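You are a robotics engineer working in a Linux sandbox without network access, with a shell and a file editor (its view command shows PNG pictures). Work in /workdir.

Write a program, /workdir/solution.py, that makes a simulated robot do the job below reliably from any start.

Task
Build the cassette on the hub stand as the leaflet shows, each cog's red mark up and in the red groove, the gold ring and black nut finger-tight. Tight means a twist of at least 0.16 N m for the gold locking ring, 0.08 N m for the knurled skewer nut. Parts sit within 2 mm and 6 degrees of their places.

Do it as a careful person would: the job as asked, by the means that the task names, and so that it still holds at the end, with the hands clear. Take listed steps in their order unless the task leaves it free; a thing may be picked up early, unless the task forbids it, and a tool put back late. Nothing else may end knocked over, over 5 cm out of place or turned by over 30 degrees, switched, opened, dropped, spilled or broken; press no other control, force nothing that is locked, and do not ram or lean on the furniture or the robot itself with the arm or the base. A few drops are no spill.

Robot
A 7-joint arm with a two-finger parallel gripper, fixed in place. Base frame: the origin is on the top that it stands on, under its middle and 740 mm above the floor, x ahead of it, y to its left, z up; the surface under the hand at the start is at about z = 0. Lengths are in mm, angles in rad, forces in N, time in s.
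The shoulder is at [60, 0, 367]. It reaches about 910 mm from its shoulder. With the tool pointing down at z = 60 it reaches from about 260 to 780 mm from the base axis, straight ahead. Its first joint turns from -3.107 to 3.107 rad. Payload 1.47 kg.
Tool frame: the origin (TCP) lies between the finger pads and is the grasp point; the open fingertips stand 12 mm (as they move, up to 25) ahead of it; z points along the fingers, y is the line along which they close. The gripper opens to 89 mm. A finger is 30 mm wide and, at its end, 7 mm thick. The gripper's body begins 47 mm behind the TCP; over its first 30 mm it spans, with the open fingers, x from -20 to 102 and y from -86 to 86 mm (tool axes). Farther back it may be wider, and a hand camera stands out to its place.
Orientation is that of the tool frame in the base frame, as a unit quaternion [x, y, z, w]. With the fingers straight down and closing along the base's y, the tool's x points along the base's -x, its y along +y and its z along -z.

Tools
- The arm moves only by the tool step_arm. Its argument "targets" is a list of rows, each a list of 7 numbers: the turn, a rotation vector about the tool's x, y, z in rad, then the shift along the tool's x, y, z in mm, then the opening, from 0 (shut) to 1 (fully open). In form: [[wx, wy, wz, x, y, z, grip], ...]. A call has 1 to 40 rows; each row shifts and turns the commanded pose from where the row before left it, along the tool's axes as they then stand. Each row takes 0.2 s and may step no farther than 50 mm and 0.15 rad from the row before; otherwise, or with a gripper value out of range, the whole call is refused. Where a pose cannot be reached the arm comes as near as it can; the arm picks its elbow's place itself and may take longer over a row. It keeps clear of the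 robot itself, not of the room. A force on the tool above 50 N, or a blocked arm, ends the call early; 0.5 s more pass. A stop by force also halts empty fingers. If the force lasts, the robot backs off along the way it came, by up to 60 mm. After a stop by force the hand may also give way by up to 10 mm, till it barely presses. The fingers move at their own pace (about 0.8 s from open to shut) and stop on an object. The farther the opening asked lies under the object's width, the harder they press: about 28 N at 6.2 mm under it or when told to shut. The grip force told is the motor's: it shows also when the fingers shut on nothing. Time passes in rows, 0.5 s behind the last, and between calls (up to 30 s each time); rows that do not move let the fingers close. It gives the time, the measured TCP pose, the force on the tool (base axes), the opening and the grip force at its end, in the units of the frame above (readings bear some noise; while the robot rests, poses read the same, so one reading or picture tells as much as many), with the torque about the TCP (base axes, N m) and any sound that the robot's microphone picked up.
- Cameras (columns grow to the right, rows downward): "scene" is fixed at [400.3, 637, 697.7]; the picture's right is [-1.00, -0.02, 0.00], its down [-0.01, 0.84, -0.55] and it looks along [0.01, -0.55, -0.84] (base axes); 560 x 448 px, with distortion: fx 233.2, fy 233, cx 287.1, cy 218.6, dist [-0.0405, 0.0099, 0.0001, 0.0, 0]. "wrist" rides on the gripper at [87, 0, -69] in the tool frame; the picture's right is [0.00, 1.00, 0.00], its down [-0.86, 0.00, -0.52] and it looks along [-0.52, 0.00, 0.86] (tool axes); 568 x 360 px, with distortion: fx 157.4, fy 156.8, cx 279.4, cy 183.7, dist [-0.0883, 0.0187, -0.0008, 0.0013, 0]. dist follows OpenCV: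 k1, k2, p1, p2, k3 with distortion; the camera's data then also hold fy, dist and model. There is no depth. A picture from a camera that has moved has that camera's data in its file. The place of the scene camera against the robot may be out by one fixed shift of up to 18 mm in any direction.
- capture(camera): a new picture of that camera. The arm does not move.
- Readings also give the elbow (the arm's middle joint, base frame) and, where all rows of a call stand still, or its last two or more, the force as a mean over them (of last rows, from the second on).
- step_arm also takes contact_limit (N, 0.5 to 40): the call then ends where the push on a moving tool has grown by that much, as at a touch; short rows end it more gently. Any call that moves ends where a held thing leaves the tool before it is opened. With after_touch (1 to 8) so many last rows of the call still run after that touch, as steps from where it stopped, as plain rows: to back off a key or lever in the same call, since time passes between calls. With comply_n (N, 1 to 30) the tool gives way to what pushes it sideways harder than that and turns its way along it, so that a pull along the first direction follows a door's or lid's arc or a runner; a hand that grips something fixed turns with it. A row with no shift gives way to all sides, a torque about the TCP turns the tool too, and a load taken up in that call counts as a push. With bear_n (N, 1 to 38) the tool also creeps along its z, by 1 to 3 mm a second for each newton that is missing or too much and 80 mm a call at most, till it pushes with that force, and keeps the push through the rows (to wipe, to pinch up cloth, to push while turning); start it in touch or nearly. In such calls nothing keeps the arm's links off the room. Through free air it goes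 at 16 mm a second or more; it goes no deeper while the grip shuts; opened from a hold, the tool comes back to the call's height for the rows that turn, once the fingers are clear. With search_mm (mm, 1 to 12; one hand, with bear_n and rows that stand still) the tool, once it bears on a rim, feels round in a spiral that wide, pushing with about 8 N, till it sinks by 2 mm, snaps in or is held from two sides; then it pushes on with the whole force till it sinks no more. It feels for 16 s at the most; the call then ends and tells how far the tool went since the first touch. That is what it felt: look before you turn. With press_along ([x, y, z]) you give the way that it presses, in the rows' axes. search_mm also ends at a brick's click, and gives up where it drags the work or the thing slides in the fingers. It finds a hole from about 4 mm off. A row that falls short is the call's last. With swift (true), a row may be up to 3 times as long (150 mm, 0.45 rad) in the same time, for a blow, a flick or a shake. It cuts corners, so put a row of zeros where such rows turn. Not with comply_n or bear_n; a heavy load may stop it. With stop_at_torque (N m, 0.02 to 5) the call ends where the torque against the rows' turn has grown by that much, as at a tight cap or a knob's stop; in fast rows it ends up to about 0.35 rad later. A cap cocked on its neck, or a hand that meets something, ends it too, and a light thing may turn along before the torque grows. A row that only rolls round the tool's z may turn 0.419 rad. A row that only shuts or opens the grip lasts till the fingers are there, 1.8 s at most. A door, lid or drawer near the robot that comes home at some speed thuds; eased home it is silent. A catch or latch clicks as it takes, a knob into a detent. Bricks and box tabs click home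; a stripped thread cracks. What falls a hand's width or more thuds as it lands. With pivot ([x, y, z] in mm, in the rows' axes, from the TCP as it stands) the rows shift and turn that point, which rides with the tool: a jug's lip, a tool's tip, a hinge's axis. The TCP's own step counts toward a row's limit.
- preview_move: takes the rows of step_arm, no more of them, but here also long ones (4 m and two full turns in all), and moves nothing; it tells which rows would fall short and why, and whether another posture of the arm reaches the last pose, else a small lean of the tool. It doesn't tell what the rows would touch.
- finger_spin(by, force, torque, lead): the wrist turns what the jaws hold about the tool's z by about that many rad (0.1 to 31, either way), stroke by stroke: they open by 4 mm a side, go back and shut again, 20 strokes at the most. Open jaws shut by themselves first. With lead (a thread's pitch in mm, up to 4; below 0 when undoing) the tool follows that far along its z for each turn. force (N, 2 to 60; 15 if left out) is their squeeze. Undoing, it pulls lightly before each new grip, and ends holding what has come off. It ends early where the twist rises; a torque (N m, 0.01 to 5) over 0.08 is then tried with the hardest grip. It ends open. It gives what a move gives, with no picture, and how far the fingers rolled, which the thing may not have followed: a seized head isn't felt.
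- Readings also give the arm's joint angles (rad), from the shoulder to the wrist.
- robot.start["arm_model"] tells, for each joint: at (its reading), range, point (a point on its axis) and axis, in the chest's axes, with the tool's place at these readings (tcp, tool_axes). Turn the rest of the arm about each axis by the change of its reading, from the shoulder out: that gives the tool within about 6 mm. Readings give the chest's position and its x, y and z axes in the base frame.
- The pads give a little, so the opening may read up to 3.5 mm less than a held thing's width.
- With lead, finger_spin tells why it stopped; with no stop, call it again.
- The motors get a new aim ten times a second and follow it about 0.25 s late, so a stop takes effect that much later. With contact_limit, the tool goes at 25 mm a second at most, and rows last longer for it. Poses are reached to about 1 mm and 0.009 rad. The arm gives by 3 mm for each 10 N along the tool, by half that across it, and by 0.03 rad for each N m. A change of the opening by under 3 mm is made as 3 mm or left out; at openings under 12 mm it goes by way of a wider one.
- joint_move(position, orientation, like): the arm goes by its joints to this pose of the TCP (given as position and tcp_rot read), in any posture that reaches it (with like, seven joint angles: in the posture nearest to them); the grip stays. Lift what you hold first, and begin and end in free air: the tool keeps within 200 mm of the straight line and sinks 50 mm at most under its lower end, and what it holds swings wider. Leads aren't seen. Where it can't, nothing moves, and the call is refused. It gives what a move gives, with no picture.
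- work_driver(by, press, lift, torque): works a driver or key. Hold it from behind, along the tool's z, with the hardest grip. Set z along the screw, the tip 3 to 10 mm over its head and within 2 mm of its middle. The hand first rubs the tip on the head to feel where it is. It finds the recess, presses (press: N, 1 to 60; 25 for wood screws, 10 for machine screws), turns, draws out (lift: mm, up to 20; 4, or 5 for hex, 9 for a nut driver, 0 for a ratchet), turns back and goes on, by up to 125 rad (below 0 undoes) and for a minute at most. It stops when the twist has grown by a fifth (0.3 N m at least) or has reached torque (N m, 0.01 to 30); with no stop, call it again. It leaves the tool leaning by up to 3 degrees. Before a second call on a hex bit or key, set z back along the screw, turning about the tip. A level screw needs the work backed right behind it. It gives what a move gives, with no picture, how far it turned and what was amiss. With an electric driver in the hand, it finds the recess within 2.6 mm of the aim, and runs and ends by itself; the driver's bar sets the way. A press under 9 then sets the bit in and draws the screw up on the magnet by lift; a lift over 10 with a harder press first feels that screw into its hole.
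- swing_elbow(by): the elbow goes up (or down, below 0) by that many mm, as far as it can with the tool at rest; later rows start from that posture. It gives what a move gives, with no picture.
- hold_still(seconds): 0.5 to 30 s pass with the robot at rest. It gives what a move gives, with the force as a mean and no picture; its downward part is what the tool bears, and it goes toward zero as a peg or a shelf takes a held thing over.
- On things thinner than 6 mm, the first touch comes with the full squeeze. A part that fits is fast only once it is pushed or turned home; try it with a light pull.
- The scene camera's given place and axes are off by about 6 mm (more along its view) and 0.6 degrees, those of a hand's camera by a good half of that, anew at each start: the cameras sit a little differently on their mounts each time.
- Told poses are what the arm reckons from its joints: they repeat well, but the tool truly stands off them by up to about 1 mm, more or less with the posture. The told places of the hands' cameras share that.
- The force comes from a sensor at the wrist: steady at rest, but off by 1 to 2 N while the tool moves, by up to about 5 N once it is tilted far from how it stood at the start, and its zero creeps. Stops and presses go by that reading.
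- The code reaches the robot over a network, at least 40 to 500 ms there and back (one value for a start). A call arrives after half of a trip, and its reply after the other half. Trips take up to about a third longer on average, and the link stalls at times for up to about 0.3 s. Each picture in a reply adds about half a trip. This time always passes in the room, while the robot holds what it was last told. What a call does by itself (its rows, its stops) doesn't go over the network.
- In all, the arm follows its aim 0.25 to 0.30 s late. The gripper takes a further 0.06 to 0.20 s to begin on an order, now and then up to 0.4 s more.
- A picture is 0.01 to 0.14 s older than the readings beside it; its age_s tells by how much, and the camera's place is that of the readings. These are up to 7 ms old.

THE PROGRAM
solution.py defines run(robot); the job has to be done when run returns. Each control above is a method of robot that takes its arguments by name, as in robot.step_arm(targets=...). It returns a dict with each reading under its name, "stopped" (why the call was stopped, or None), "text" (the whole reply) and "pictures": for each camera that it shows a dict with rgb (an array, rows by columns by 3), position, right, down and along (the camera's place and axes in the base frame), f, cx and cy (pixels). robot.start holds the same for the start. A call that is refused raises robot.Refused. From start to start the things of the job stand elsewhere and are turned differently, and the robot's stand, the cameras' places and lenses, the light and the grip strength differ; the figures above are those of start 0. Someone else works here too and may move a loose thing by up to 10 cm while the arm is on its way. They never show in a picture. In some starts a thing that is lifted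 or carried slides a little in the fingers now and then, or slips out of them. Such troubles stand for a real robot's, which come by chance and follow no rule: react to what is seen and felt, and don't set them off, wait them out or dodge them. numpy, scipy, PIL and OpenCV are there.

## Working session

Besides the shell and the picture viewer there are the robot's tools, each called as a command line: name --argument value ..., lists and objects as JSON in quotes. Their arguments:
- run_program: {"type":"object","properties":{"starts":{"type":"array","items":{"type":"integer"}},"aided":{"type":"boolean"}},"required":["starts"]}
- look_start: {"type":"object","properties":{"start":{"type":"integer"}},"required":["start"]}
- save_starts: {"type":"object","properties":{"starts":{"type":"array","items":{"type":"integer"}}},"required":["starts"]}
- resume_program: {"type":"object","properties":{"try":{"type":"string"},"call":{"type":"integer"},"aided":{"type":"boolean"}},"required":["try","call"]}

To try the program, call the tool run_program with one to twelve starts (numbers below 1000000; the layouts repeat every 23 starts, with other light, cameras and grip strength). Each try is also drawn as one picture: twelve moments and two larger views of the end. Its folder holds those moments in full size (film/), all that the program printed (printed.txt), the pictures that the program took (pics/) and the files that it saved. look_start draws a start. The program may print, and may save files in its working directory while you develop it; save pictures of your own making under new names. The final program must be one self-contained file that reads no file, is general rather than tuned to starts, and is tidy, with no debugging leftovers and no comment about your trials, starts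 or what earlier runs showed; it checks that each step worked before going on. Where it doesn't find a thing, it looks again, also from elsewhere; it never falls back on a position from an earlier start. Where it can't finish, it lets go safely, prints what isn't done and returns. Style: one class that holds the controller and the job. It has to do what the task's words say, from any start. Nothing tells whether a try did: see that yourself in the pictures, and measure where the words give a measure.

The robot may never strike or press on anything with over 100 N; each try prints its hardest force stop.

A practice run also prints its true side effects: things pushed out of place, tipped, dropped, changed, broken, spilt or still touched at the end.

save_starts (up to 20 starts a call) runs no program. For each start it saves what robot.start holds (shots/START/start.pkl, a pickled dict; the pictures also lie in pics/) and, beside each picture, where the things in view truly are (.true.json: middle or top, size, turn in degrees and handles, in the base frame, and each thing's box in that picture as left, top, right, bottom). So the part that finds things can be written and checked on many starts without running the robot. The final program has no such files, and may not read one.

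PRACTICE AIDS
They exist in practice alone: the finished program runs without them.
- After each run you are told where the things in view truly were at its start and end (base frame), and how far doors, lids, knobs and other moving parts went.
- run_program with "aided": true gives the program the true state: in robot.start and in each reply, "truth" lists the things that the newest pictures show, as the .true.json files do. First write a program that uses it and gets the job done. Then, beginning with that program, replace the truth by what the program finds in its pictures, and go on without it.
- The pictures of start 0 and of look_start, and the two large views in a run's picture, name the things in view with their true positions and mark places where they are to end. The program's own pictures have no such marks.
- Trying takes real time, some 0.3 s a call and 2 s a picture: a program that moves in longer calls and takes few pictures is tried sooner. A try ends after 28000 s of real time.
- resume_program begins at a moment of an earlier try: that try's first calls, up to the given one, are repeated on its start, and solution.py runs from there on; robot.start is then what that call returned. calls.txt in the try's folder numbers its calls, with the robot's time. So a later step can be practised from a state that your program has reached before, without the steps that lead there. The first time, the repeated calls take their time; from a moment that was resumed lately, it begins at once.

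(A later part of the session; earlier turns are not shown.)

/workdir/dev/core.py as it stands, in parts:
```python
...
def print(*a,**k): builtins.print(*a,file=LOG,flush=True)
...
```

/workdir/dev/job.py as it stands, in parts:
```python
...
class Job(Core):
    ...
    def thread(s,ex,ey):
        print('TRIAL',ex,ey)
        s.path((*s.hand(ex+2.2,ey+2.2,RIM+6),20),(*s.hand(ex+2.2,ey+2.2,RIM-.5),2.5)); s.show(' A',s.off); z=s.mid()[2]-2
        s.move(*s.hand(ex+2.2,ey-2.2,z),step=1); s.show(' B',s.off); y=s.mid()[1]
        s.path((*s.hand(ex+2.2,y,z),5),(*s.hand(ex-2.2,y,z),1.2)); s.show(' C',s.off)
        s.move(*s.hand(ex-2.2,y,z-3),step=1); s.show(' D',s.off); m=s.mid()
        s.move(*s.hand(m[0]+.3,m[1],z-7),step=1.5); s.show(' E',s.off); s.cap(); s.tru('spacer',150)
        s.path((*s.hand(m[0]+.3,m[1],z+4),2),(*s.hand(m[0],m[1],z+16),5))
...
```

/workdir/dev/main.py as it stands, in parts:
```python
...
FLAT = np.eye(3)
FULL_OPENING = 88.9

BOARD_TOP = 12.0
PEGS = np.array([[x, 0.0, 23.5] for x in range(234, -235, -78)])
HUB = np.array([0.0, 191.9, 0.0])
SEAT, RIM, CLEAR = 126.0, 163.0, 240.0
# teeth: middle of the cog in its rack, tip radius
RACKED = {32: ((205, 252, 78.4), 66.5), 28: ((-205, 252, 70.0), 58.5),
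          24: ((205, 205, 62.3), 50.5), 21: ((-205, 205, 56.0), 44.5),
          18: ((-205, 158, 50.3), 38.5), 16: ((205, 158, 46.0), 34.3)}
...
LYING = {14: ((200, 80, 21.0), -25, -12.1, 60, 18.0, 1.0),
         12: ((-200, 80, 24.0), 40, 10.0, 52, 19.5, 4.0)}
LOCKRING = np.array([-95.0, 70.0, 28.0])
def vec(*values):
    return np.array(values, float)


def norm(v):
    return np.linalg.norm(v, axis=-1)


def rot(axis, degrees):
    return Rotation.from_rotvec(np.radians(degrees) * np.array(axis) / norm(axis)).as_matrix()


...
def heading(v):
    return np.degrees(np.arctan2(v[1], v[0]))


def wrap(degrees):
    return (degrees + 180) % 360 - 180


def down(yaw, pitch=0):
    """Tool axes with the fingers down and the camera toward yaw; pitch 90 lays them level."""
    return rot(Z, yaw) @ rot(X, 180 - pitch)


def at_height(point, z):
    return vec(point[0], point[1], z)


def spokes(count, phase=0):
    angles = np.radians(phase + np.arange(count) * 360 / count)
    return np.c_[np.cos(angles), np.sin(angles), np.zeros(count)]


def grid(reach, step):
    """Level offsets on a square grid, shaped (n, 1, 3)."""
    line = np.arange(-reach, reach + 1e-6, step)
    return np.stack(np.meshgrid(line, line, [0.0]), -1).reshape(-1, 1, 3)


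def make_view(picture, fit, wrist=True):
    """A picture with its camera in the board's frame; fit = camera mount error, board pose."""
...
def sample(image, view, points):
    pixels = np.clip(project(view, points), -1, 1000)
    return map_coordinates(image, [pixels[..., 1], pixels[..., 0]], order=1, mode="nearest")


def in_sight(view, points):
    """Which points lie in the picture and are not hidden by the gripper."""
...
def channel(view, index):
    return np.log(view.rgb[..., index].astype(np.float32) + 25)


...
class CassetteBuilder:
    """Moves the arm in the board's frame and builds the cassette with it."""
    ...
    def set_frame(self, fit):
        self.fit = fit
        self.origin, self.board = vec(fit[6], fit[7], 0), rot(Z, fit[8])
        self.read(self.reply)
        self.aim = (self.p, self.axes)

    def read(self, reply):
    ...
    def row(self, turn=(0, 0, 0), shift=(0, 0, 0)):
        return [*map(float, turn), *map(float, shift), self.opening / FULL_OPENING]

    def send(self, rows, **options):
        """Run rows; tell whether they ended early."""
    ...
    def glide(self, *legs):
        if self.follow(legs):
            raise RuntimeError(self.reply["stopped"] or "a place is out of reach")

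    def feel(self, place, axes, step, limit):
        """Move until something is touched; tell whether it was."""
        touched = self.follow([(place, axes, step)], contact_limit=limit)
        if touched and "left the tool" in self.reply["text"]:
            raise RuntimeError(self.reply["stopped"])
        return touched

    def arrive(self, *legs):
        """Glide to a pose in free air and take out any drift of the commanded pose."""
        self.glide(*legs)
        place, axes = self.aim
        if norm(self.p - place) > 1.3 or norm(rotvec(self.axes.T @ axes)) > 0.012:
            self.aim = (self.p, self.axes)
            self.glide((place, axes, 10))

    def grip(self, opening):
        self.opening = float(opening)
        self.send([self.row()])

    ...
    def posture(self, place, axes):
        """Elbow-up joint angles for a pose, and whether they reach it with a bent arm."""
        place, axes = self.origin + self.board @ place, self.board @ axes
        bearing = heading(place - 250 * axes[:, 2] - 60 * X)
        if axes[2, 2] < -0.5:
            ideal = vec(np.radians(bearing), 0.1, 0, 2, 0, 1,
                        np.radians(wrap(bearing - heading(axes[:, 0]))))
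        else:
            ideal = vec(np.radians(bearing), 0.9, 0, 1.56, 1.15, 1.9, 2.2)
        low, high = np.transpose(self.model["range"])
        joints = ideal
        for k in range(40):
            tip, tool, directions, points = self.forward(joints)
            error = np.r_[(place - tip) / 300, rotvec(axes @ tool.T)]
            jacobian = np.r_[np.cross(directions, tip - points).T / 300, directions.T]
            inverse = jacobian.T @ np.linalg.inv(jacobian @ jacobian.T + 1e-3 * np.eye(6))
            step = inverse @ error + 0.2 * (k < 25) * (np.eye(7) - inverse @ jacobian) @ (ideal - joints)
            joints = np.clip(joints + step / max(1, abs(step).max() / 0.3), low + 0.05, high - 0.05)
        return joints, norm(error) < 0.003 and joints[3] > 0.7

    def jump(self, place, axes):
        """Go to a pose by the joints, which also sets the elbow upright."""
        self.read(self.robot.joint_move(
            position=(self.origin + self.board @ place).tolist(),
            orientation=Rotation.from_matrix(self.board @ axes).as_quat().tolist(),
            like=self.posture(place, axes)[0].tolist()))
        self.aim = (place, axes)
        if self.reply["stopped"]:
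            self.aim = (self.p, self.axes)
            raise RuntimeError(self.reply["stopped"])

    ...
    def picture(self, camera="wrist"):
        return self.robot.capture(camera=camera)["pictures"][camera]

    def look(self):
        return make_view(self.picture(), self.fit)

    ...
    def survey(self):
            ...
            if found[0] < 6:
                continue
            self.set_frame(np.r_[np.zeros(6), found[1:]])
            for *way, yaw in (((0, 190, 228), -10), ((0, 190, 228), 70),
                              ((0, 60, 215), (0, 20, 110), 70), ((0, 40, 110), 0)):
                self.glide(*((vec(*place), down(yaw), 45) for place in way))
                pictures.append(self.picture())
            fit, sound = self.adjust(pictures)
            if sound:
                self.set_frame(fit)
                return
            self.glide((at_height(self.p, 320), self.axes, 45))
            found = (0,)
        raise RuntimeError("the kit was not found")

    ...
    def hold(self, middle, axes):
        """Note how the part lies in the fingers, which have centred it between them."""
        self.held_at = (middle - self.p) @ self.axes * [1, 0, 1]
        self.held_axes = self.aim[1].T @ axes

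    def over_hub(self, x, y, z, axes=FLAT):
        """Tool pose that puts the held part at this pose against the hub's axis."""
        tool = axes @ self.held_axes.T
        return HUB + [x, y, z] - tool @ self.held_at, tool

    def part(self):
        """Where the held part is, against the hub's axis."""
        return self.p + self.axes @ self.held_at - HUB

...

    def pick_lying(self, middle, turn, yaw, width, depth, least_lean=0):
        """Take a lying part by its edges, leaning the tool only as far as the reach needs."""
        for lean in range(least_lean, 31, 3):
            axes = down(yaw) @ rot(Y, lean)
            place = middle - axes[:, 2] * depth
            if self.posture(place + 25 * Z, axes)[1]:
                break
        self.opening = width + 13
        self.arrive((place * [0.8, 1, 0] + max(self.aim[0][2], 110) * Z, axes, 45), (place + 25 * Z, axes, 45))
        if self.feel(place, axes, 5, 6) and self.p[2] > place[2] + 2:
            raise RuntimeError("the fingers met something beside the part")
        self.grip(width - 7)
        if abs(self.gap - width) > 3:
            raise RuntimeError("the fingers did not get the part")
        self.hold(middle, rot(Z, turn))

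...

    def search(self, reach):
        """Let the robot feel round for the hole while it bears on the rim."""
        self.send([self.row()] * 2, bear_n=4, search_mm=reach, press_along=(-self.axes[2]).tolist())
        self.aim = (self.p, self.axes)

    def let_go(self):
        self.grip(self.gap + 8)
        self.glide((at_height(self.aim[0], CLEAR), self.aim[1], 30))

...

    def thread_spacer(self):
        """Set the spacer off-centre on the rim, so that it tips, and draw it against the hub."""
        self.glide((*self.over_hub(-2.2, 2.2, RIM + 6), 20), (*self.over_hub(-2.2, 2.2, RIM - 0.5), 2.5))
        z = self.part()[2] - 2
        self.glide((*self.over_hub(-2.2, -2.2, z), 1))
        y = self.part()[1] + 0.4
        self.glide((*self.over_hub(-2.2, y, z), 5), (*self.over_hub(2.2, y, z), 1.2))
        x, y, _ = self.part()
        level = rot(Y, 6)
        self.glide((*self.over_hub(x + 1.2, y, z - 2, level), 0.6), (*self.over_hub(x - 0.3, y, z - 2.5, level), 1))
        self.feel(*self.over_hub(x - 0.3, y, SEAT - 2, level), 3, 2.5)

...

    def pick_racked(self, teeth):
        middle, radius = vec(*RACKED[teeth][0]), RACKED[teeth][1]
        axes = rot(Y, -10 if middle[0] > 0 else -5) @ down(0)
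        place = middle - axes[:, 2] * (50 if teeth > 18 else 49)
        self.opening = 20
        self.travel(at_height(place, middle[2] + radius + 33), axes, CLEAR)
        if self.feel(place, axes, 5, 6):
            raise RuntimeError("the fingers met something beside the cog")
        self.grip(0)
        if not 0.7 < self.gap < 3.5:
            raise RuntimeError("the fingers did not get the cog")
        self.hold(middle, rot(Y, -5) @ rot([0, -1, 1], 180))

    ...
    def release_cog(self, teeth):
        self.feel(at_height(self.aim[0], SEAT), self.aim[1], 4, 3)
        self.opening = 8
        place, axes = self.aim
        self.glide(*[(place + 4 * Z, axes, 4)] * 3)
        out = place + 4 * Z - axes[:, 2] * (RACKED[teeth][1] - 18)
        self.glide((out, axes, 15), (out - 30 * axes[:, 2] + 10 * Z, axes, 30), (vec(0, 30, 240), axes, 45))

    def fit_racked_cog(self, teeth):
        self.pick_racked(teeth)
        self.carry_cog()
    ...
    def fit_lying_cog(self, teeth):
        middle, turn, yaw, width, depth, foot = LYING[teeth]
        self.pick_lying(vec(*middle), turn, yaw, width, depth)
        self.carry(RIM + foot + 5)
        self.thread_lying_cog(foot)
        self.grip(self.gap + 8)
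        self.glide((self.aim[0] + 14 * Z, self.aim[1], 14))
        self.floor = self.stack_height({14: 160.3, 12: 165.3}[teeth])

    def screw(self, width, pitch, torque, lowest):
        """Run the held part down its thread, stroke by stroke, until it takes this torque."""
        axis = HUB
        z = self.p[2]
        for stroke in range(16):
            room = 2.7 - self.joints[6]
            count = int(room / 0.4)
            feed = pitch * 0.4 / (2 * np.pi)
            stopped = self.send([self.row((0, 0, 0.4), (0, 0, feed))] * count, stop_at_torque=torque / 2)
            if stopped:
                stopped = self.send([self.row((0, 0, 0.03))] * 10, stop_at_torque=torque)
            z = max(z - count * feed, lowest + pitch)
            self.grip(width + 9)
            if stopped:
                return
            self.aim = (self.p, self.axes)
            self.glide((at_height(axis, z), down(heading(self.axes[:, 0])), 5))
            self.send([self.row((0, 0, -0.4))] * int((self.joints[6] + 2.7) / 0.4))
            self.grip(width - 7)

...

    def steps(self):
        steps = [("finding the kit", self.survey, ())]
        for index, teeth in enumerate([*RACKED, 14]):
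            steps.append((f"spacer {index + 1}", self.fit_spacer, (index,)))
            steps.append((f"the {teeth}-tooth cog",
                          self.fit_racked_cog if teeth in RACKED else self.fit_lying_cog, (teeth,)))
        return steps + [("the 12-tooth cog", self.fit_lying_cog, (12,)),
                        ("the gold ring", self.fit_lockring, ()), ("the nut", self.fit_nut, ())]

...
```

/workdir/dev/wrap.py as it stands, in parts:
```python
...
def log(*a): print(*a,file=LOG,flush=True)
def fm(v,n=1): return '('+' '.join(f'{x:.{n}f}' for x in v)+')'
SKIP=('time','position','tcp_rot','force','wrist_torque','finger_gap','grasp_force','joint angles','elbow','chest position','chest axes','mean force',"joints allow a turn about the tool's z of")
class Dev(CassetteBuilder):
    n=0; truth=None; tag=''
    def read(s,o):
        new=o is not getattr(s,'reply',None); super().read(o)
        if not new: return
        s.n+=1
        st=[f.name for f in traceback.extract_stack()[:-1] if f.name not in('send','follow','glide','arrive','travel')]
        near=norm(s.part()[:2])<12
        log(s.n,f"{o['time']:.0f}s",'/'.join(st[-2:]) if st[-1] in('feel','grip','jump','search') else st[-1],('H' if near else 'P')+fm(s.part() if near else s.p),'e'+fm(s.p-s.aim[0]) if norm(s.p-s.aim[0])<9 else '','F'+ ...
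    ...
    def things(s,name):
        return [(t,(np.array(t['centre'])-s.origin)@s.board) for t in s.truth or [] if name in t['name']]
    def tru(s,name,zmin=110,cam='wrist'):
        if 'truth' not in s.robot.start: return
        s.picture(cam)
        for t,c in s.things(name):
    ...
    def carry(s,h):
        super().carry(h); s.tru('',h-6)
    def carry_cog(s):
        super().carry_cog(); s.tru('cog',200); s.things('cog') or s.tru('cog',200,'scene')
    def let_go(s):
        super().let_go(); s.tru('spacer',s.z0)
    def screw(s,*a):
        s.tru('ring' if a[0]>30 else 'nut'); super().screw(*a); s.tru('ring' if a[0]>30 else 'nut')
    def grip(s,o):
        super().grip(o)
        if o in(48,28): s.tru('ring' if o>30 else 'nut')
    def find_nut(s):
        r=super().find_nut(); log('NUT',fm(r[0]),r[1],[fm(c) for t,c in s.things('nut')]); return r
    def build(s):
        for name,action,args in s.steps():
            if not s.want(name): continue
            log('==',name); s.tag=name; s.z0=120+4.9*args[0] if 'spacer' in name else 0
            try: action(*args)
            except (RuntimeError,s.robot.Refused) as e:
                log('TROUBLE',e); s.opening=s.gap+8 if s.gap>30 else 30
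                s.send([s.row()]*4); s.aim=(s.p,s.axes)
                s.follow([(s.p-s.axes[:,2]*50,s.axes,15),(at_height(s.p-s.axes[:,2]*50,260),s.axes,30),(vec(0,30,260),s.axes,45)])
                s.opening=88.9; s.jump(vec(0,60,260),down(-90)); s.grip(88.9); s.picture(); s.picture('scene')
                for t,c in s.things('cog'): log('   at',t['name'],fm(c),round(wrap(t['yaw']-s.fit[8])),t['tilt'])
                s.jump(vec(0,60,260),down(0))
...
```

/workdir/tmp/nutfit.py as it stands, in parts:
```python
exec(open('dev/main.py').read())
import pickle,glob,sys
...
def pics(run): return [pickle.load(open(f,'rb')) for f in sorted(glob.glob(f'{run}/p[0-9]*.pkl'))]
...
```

```bash
cd /workdir
python3 - <<'E'
import re
s=open('dev/main.py').read()
def rep(name,new,nxt):
    global s
    a=s.index(name); b=s.index(nxt,a+5); s=s[:a]+new+s[b:]
rep("    def pick_lying(",'''    def pick_lying(self, middle, turn, yaw, width, depth, lean=0):
        """Take a lying part by its edges, leaning the tool further out where the reach needs it."""
        for lean in range(lean, 28, 3):
            axes = down(yaw) @ rot(Y, lean)
            place = middle - axes[:, 2] * depth
            if self.posture(place + 25 * Z, axes)[3] > 0.7:
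                break
        self.opening = width + 13
        self.arrive((self.inward(place, max(self.aim[0][2], 110)), axes, 45), (place + 25 * Z, axes, 45))
        if self.feel(place, axes, 5, 6) and self.p[2] > place[2] + 2:
            raise RuntimeError("the fingers met something beside the part")
        self.grip(width - 7)
        if abs(self.gap - width) > 3:
            raise RuntimeError("the fingers did not get the part")
        self.hold(middle, rot(Z, turn))

    @staticmethod
    def inward(place, z):
        """A place above this one that is within easy reach."""
        return vec(min(place[0], 170), place[1], z)

    def carry(self, height):
        """Lift an edge-held part off its peg and bring it over the skewer down to this height."""
        place, axes = self.aim
        self.arrive((place + 12 * Z, axes, 6), (place + 30 * Z, axes, 18),
                    (self.inward(place, CLEAR), axes, 45), (*self.over_hub(0, 0, 220), 45),
                    (*self.over_hub(0, 0, 212), 8), (*self.over_hub(0, 0, height), 20))

''',"    def search(")
s=s.replace('''        """Elbow-up joint angles for a pose, and whether they reach it with a bent arm."""''','''        """Elbow-up joint angles for a pose."""''')
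s=s.replace("        return joints, norm(error) < 0.003 and joints[3] > 0.7","        return joints").replace("like=self.posture(place, axes)[0].tolist()","like=self.posture(place, axes).tolist()")
rep("    def thread_spacer(",'''    def thread_spacer(self, way):
        """Set the spacer off-centre on the rim, so that it tips, and draw it against the hub."""
        start = -2.2 * way
        self.glide((*self.over_hub(start, 2.4, RIM + 6), 20), (*self.over_hub(start, 2.4, RIM - 0.5), 2.5))
        z = self.part()[2] - 2
        self.glide((*self.over_hub(start, -2.4, z), 1))
        y = self.part()[1] + 0.4
        self.glide((*self.over_hub(start, y, z), 5), (*self.over_hub(-start, y, z), 1.2))
        x, y, _ = self.part()
        level = rot(Y, 6 * way)
        self.glide((*self.over_hub(x + 1.2 * way, y, z - 2, level), 0.6),
                   (*self.over_hub(x - 0.3 * way, y, z - 2.5, level), 1))
        self.feel(*self.over_hub(x - 0.3 * way, y, SEAT - 2, level), 3, 2.5)

    def fit_spacer(self, index):
        way = 1 if PEGS[index, 0] > -100 else -1
        self.pick_lying(PEGS[index], 0, 0, 41, 20.3 if index == 6 else 17.5, 6 * way)
        self.carry(RIM + 12)
        self.thread_spacer(way)
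        self.let_go()

''',"    def pick_racked(")
s=s.replace('''(vec(0, 30, 240), axes, 45))

''','''(vec(0, 30, 240), axes, 45))
        self.jump(vec(0, 10, 130), down(0))

''')
s=s.replace("{14: 160.3, 12: 165.3}","{14: 161, 12: 166}")
rep("    def screw(",'''    def roll(self, turn, pitch=0.0):
        """Rows that roll the tool by this many rad and advance it along a thread."""
        count = max(1, int(np.ceil(abs(turn) / 0.41)))
        feed = pitch * turn / (2 * np.pi)
        place, axes = self.aim
        self.aim = (place + feed * axes[:, 2], axes @ rot(Z, np.degrees(turn)))
        return [self.row(Z * turn / count, Z * feed / count)] * count

    def screw(self, width, torque, height, lowest):
        """Run the part under the open fingers down its thread until it takes this torque."""
        back = -np.pi / 2
        for _ in range(16):
            self.opening = width + 10
            self.send([self.row()] + self.roll(back))
            place, axes = at_height(HUB, max(height, lowest + PITCH)), down(heading(self.aim[1][:, 0]))
            if norm(self.p - place) > 1.1 or self.p[2] < lowest + PITCH - 0.5:
                self.arrive((place, axes, 5))
            slack = self.twist
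            self.opening = width - 7
            turn = WRIST_END - self.joints[6]
            stopped = self.send([self.row()] + self.roll(turn, PITCH), stop_at_torque=0.6 * torque)
            if abs(self.gap - width) > 2:
                raise RuntimeError("the fingers slid off")
            for _ in range(8 * stopped):
                if slack - self.twist >= torque:
                    return
                self.send(self.roll(0.06) + [self.row()])
            height -= PITCH * turn / (2 * np.pi)
            back = -WRIST_END - self.joints[6]
        raise RuntimeError("it does not get tight")

    def fit_lockring(self):
        self.pick_lying(LOCKRING, 0, 0, 39, 18.5)
        self.carry(181)
        self.feel(*self.over_hub(0, 0, 165), 1, 3)
        self.screw(39, 0.24, self.floor + 3, self.floor + 0.5)
        self.let_go()

    def spot_nut(self, views):
        """Places of small dark things that stand on wood, the likeliest first."""
        places = (vec(0, 110, 20) + grid(380, 2)).reshape(381, 381, 3)
        total, count = 0, 0.3
        for view in views:
            red, blue = (cv2.GaussianBlur(channel(view, k), (0, 0), 0.8) for k in (0, 2))
            around, warmth = (np.sort([sample(image, view, places + ray * 22) for ray in spokes(12)], 0)
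                              for image in (red, red - blue))
            within = np.max([sample(red, view, places + ray * 5) for ray in spokes(6)], 0)
            wood = warmth[4] > sample(red - blue, view, places) + 0.1
            seen = in_sight(view, places)
            for z, radius in ((20, 45), (50, 40), (85, 40), (SEAT + 4, 76), (170, 30)):
                crossing = places + (view.at - places) * (z - 20) / (view.at[2] - 20)
                seen &= norm((crossing - HUB)[..., :2]) > radius
            total, count = total + (around[2] - within) * seen * wood, count + seen
        score = (total / count).astype(np.float32)
        peaks = (score > 0.15) & (score == cv2.dilate(score, np.ones((21, 21))))
        return places[peaks][np.argsort(-score[peaks])]

    @staticmethod
    def measure_nut(view, middle):
        """Middle of the nut's outline near this place, and whether it has the nut's shape."""
        red, rays, reach = channel(view, 0), spokes(48), np.arange(5, 19, 0.1)
        tries = middle + grid(16, 1)
        contrast = sample(red, view, tries + rays * 16) - sample(red, view, tries + rays * 7.5)
        middle = tries[contrast.mean(1).argmax(), 0]
        for _ in range(3):
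            profile = sample(red, view, middle + rays[:, None] * reach[:, None])
            radius = reach[gaussian_filter1d(profile, 6, axis=1, order=1, mode="nearest").argmax(1)]
            fit = least_squares(lambda shift: rays[:24, :2] @ shift - (radius[:24] - radius[24:]) / 2,
                                [0, 0], loss="soft_l1", f_scale=0.2)
            middle = middle + at_height(fit.x, 0)
        return middle, (contrast.mean(1).max() > 0.3 and np.median(abs(fit.fun)) < 0.5
                        and 10 < np.median(radius) < 13.5)

    def nut_yaw(self, middle):
        """Turn of the tool that keeps hand and camera off the cassette, the leaflet and the arm."""
        away = at_height(middle - HUB, 0)
        bearing = heading((self.origin - 60 * X) @ self.board + middle)

        def merit(yaw):
            camera = down(yaw)[:, 0]
            room = min(camera @ away + 2 * max(norm(away) - 135, 0), 100)
            return room - abs(yaw - bearing) / 50 - max(middle[1] + 110 * camera[1] - 270, 0) / 4

        return max(bearing + np.arange(-160, 161, 10), key=merit)

    def find_nut(self):
        self.opening = FULL_OPENING
        self.jump(vec(0, 100, 270), down(-90))
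        views = []
        for x in (130, -130):
            self.glide((vec(x, 90, 260), down(-90), 45))
            views.append(self.look())
        for place in self.spot_nut(views)[:3]:
            on_board = abs(place[0]) < 298 and -31 < place[1] < 276
            middle = at_height(place, 10 + BOARD_TOP * on_board)
            yaw = self.nut_yaw(middle)
            self.jump(self.inward(middle, 270), down(yaw))
            self.arrive((middle + 65 * Z, down(yaw), 45))
            middle, sound = self.measure_nut(self.look(), middle)
            if sound:
                return middle, yaw
            self.glide((self.inward(middle, 270), down(yaw), 45))
        raise RuntimeError("the nut is not in sight")

    def fit_nut(self):
        middle, yaw = self.find_nut()
        self.opening = 34
        self.arrive((middle + 42 * Z, down(yaw), 8))
        self.feel(middle + 20 * Z, down(yaw), 5, 6)
        self.grip(12)
        if abs(self.gap - 19) > 2:
            raise RuntimeError("the fingers did not get the nut")
        self.hold(middle - 10 * Z, rot(Z, yaw))
        place, axes = self.aim
        self.glide((place + 12 * Z, axes, 6), (self.inward(place, 255), axes, 45))
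        self.jump(*self.over_hub(0, 0, 225))
        self.arrive((*self.over_hub(0, 0, 196), 12))
        self.feel(*self.over_hub(0, 0, 170), 1.5, 2.5)
        if abs(self.part()[2] - 180) > 1.5:
            self.search(6)
        self.screw(19, 0.13, 209, 203)
        self.let_go()

''',"    def steps(")
s=s.replace("FULL_OPENING = 88.9\n","FULL_OPENING = 88.9\nWRIST_END = 2.8\n").replace("SEAT, RIM, CLEAR =","PITCH = 1.0\nSEAT, RIM, CLEAR =")
s=s.replace('''            if sound:
                self.set_frame(fit)
                return''','''            if sound:
                self.set_frame(fit)
                self.jump(vec(0, 10, 120), down(0))
                return''')
open('dev/main.py','w').write(s)
w=open('dev/wrap.py').read()
w=w.replace('''        super().carry(h); s.tru('',h-6)
''','''        super().carry(h); s.tru('',h-9); s.cheat(h-9)
    def cheat(s,z):
        for t,c in s.things(''):
            d=c-HUB-s.part()+Z*{'twel':1.5,'gold':3}.get(t['name'][:4],0)
            if c[2]>z and 2.2<norm(d)<15:
                log('SLID',s.tag,'tool',fm(d@s.axes),'yaw',round(wrap(t['yaw']-s.fit[8]),1),'tilt',t['tilt']); s.held_at=s.held_at+d@s.axes*[1,0,1]
                if 'tooth' in t['name']: s.held_axes=s.aim[1].T@rot(Z,t['yaw']-s.fit[8])
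''').replace("s.things('cog') or s.tru('cog',200,'scene')","[c for t,c in s.things('cog') if c[2]>200] or s.tru('cog',200,'scene'); s.cheat(200)")
w=w.replace('''    def grip(s,o):
        super().grip(o)
        if o in(48,28): s.tru('ring' if o>30 else 'nut')
''','').replace("super().let_go(); s.tru('spacer',s.z0)","super().let_go(); s.tru('',s.z0)").replace("s.z0=120+4.9*args[0] if 'spacer' in name else 0","s.z0=123.5+5*args[0] if 'spacer' in name else 153")
w=w.replace("for t,c in s.things('cog'): log(","for t,c in s.things(''): c[2]<120 and min(norm(c-k) for k in HOMES)>2.5 and log(").replace("class Dev(","HOMES=[*PEGS,*[vec(*v[0]) for v in [*RACKED.values(),*LYING.values()]],vec(-95,70,25)]\nclass Dev(")
w=w.replace("s.picture(); s.picture('scene')\n","s.picture('scene'); T=s.truth or []; s.picture(); s.truth=(s.truth or [])+T\n")
open('dev/wrap.py','w').write(w)
E
cat > tmp/t.py <<'E'
__name__='x'
exec(open('tmp/nutfit.py').read())
for st in (23,26,27,42):
    P=[p for p in pics(f'runs/022_start{st}') if p['tag']=='the nut']
    print(st,CassetteBuilder.spot_nut(None,[make_view(p['raw'],p['fit']) for p in P[:2]])[:4,:2].tolist(), CassetteBuilder.measure_nut(make_view(P[2]['raw'],P[2]['fit']),P[2]['p']-65*Z))
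E
python3 tmp/t.py; cat dev/main.py dev/wrap.py > solution.py; python3 -m pyflakes dev/main.py 2>&1 | head
```

```text
23 [[-108.0, 226.0], [-354.0, -86.0], [-302.0, -86.0]] (array([-106.28800236,  230.40823709,   22.5       ]), np.True_)
26 [[-356.0, -86.0], [-306.0, -88.0], [72.0, -54.0]] (array([-367.46966011,  -98.31832762,   10.3       ]), np.False_)
27 [[-22.0, 72.0], [134.0, 326.0], [-356.0, -84.0]] (array([-22.12739782,  71.85576604,  22.3       ]), np.True_)
42 [[20.0, 58.0], [-356.0, -84.0], [-304.0, -84.0]] (array([18.44201253, 58.76532822, 22.3       ]), np.True_)
python3.13: No module named pyflakes
```

```bash
cd /workdir && python3 - <<'E'
s=open('dev/main.py').read()
s=s.replace('''        places = (vec(0, 110, 20) + grid(380, 2)).reshape(381, 381, 3)
        total, count = 0, 0.3
''','''        places = (vec(0, 110, 10) + grid(340, 2)).reshape(341, 341, 3)[65:270]
        places[..., 2] += ground(places)
        total, count = 0, 0.3
''').replace('''            wood = warmth[4] > sample(red - blue, view, places) + 0.1
            seen = in_sight(view, places)
''','''            seen = in_sight(view, places)
            wood = warmth[3] > np.median(warmth[6][seen & (ground(places) > 0)]) - 0.12
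''').replace('''        for place in self.spot_nut(views)[:3]:
            on_board = abs(place[0]) < 298 and -31 < place[1] < 276
            middle = at_height(place, 10 + BOARD_TOP * on_board)
''','''        for middle in self.spot_nut(views)[:3]:
''').replace('''def spokes(''','''def ground(places):
    """Height of the board or the table under these places."""
    x, y = places[..., 0], places[..., 1]
    return BOARD_TOP * ((abs(x) < 298) & (y > -31) & (y < 276))


def spokes(''')
open('dev/main.py','w').write(s)
E
python3 tmp/t.py | cut -c1-90; cat dev/main.py dev/wrap.py > solution.py
```

```text
23 [[-106.0, 222.0], [214.0, 4.0], [136.0, -4.0], [162.0, 152.0]] (array([-106.28800236,  
26 [[78.0, -54.0], [-184.0, 292.0], [212.0, -6.0], [-214.0, -2.0]] (array([-367.46966011, 
27 [[-22.0, 72.0], [212.0, -2.0], [136.0, -4.0]] (array([-22.12739782,  71.85576604,  22.3
42 [[20.0, 58.0], [-214.0, 0.0], [-318.0, 300.0], [212.0, 0.0]] (array([18.44201253, 58.76
```

```bash
cd /workdir && sed -i 's/tries = middle + grid(16, 1)/tries = middle + grid(22, 1)/' dev/main.py && cat dev/main.py dev/wrap.py > solution.py && python3 -c "import ast;ast.parse(open('solution.py').read())"
```

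```text
(no output)
```

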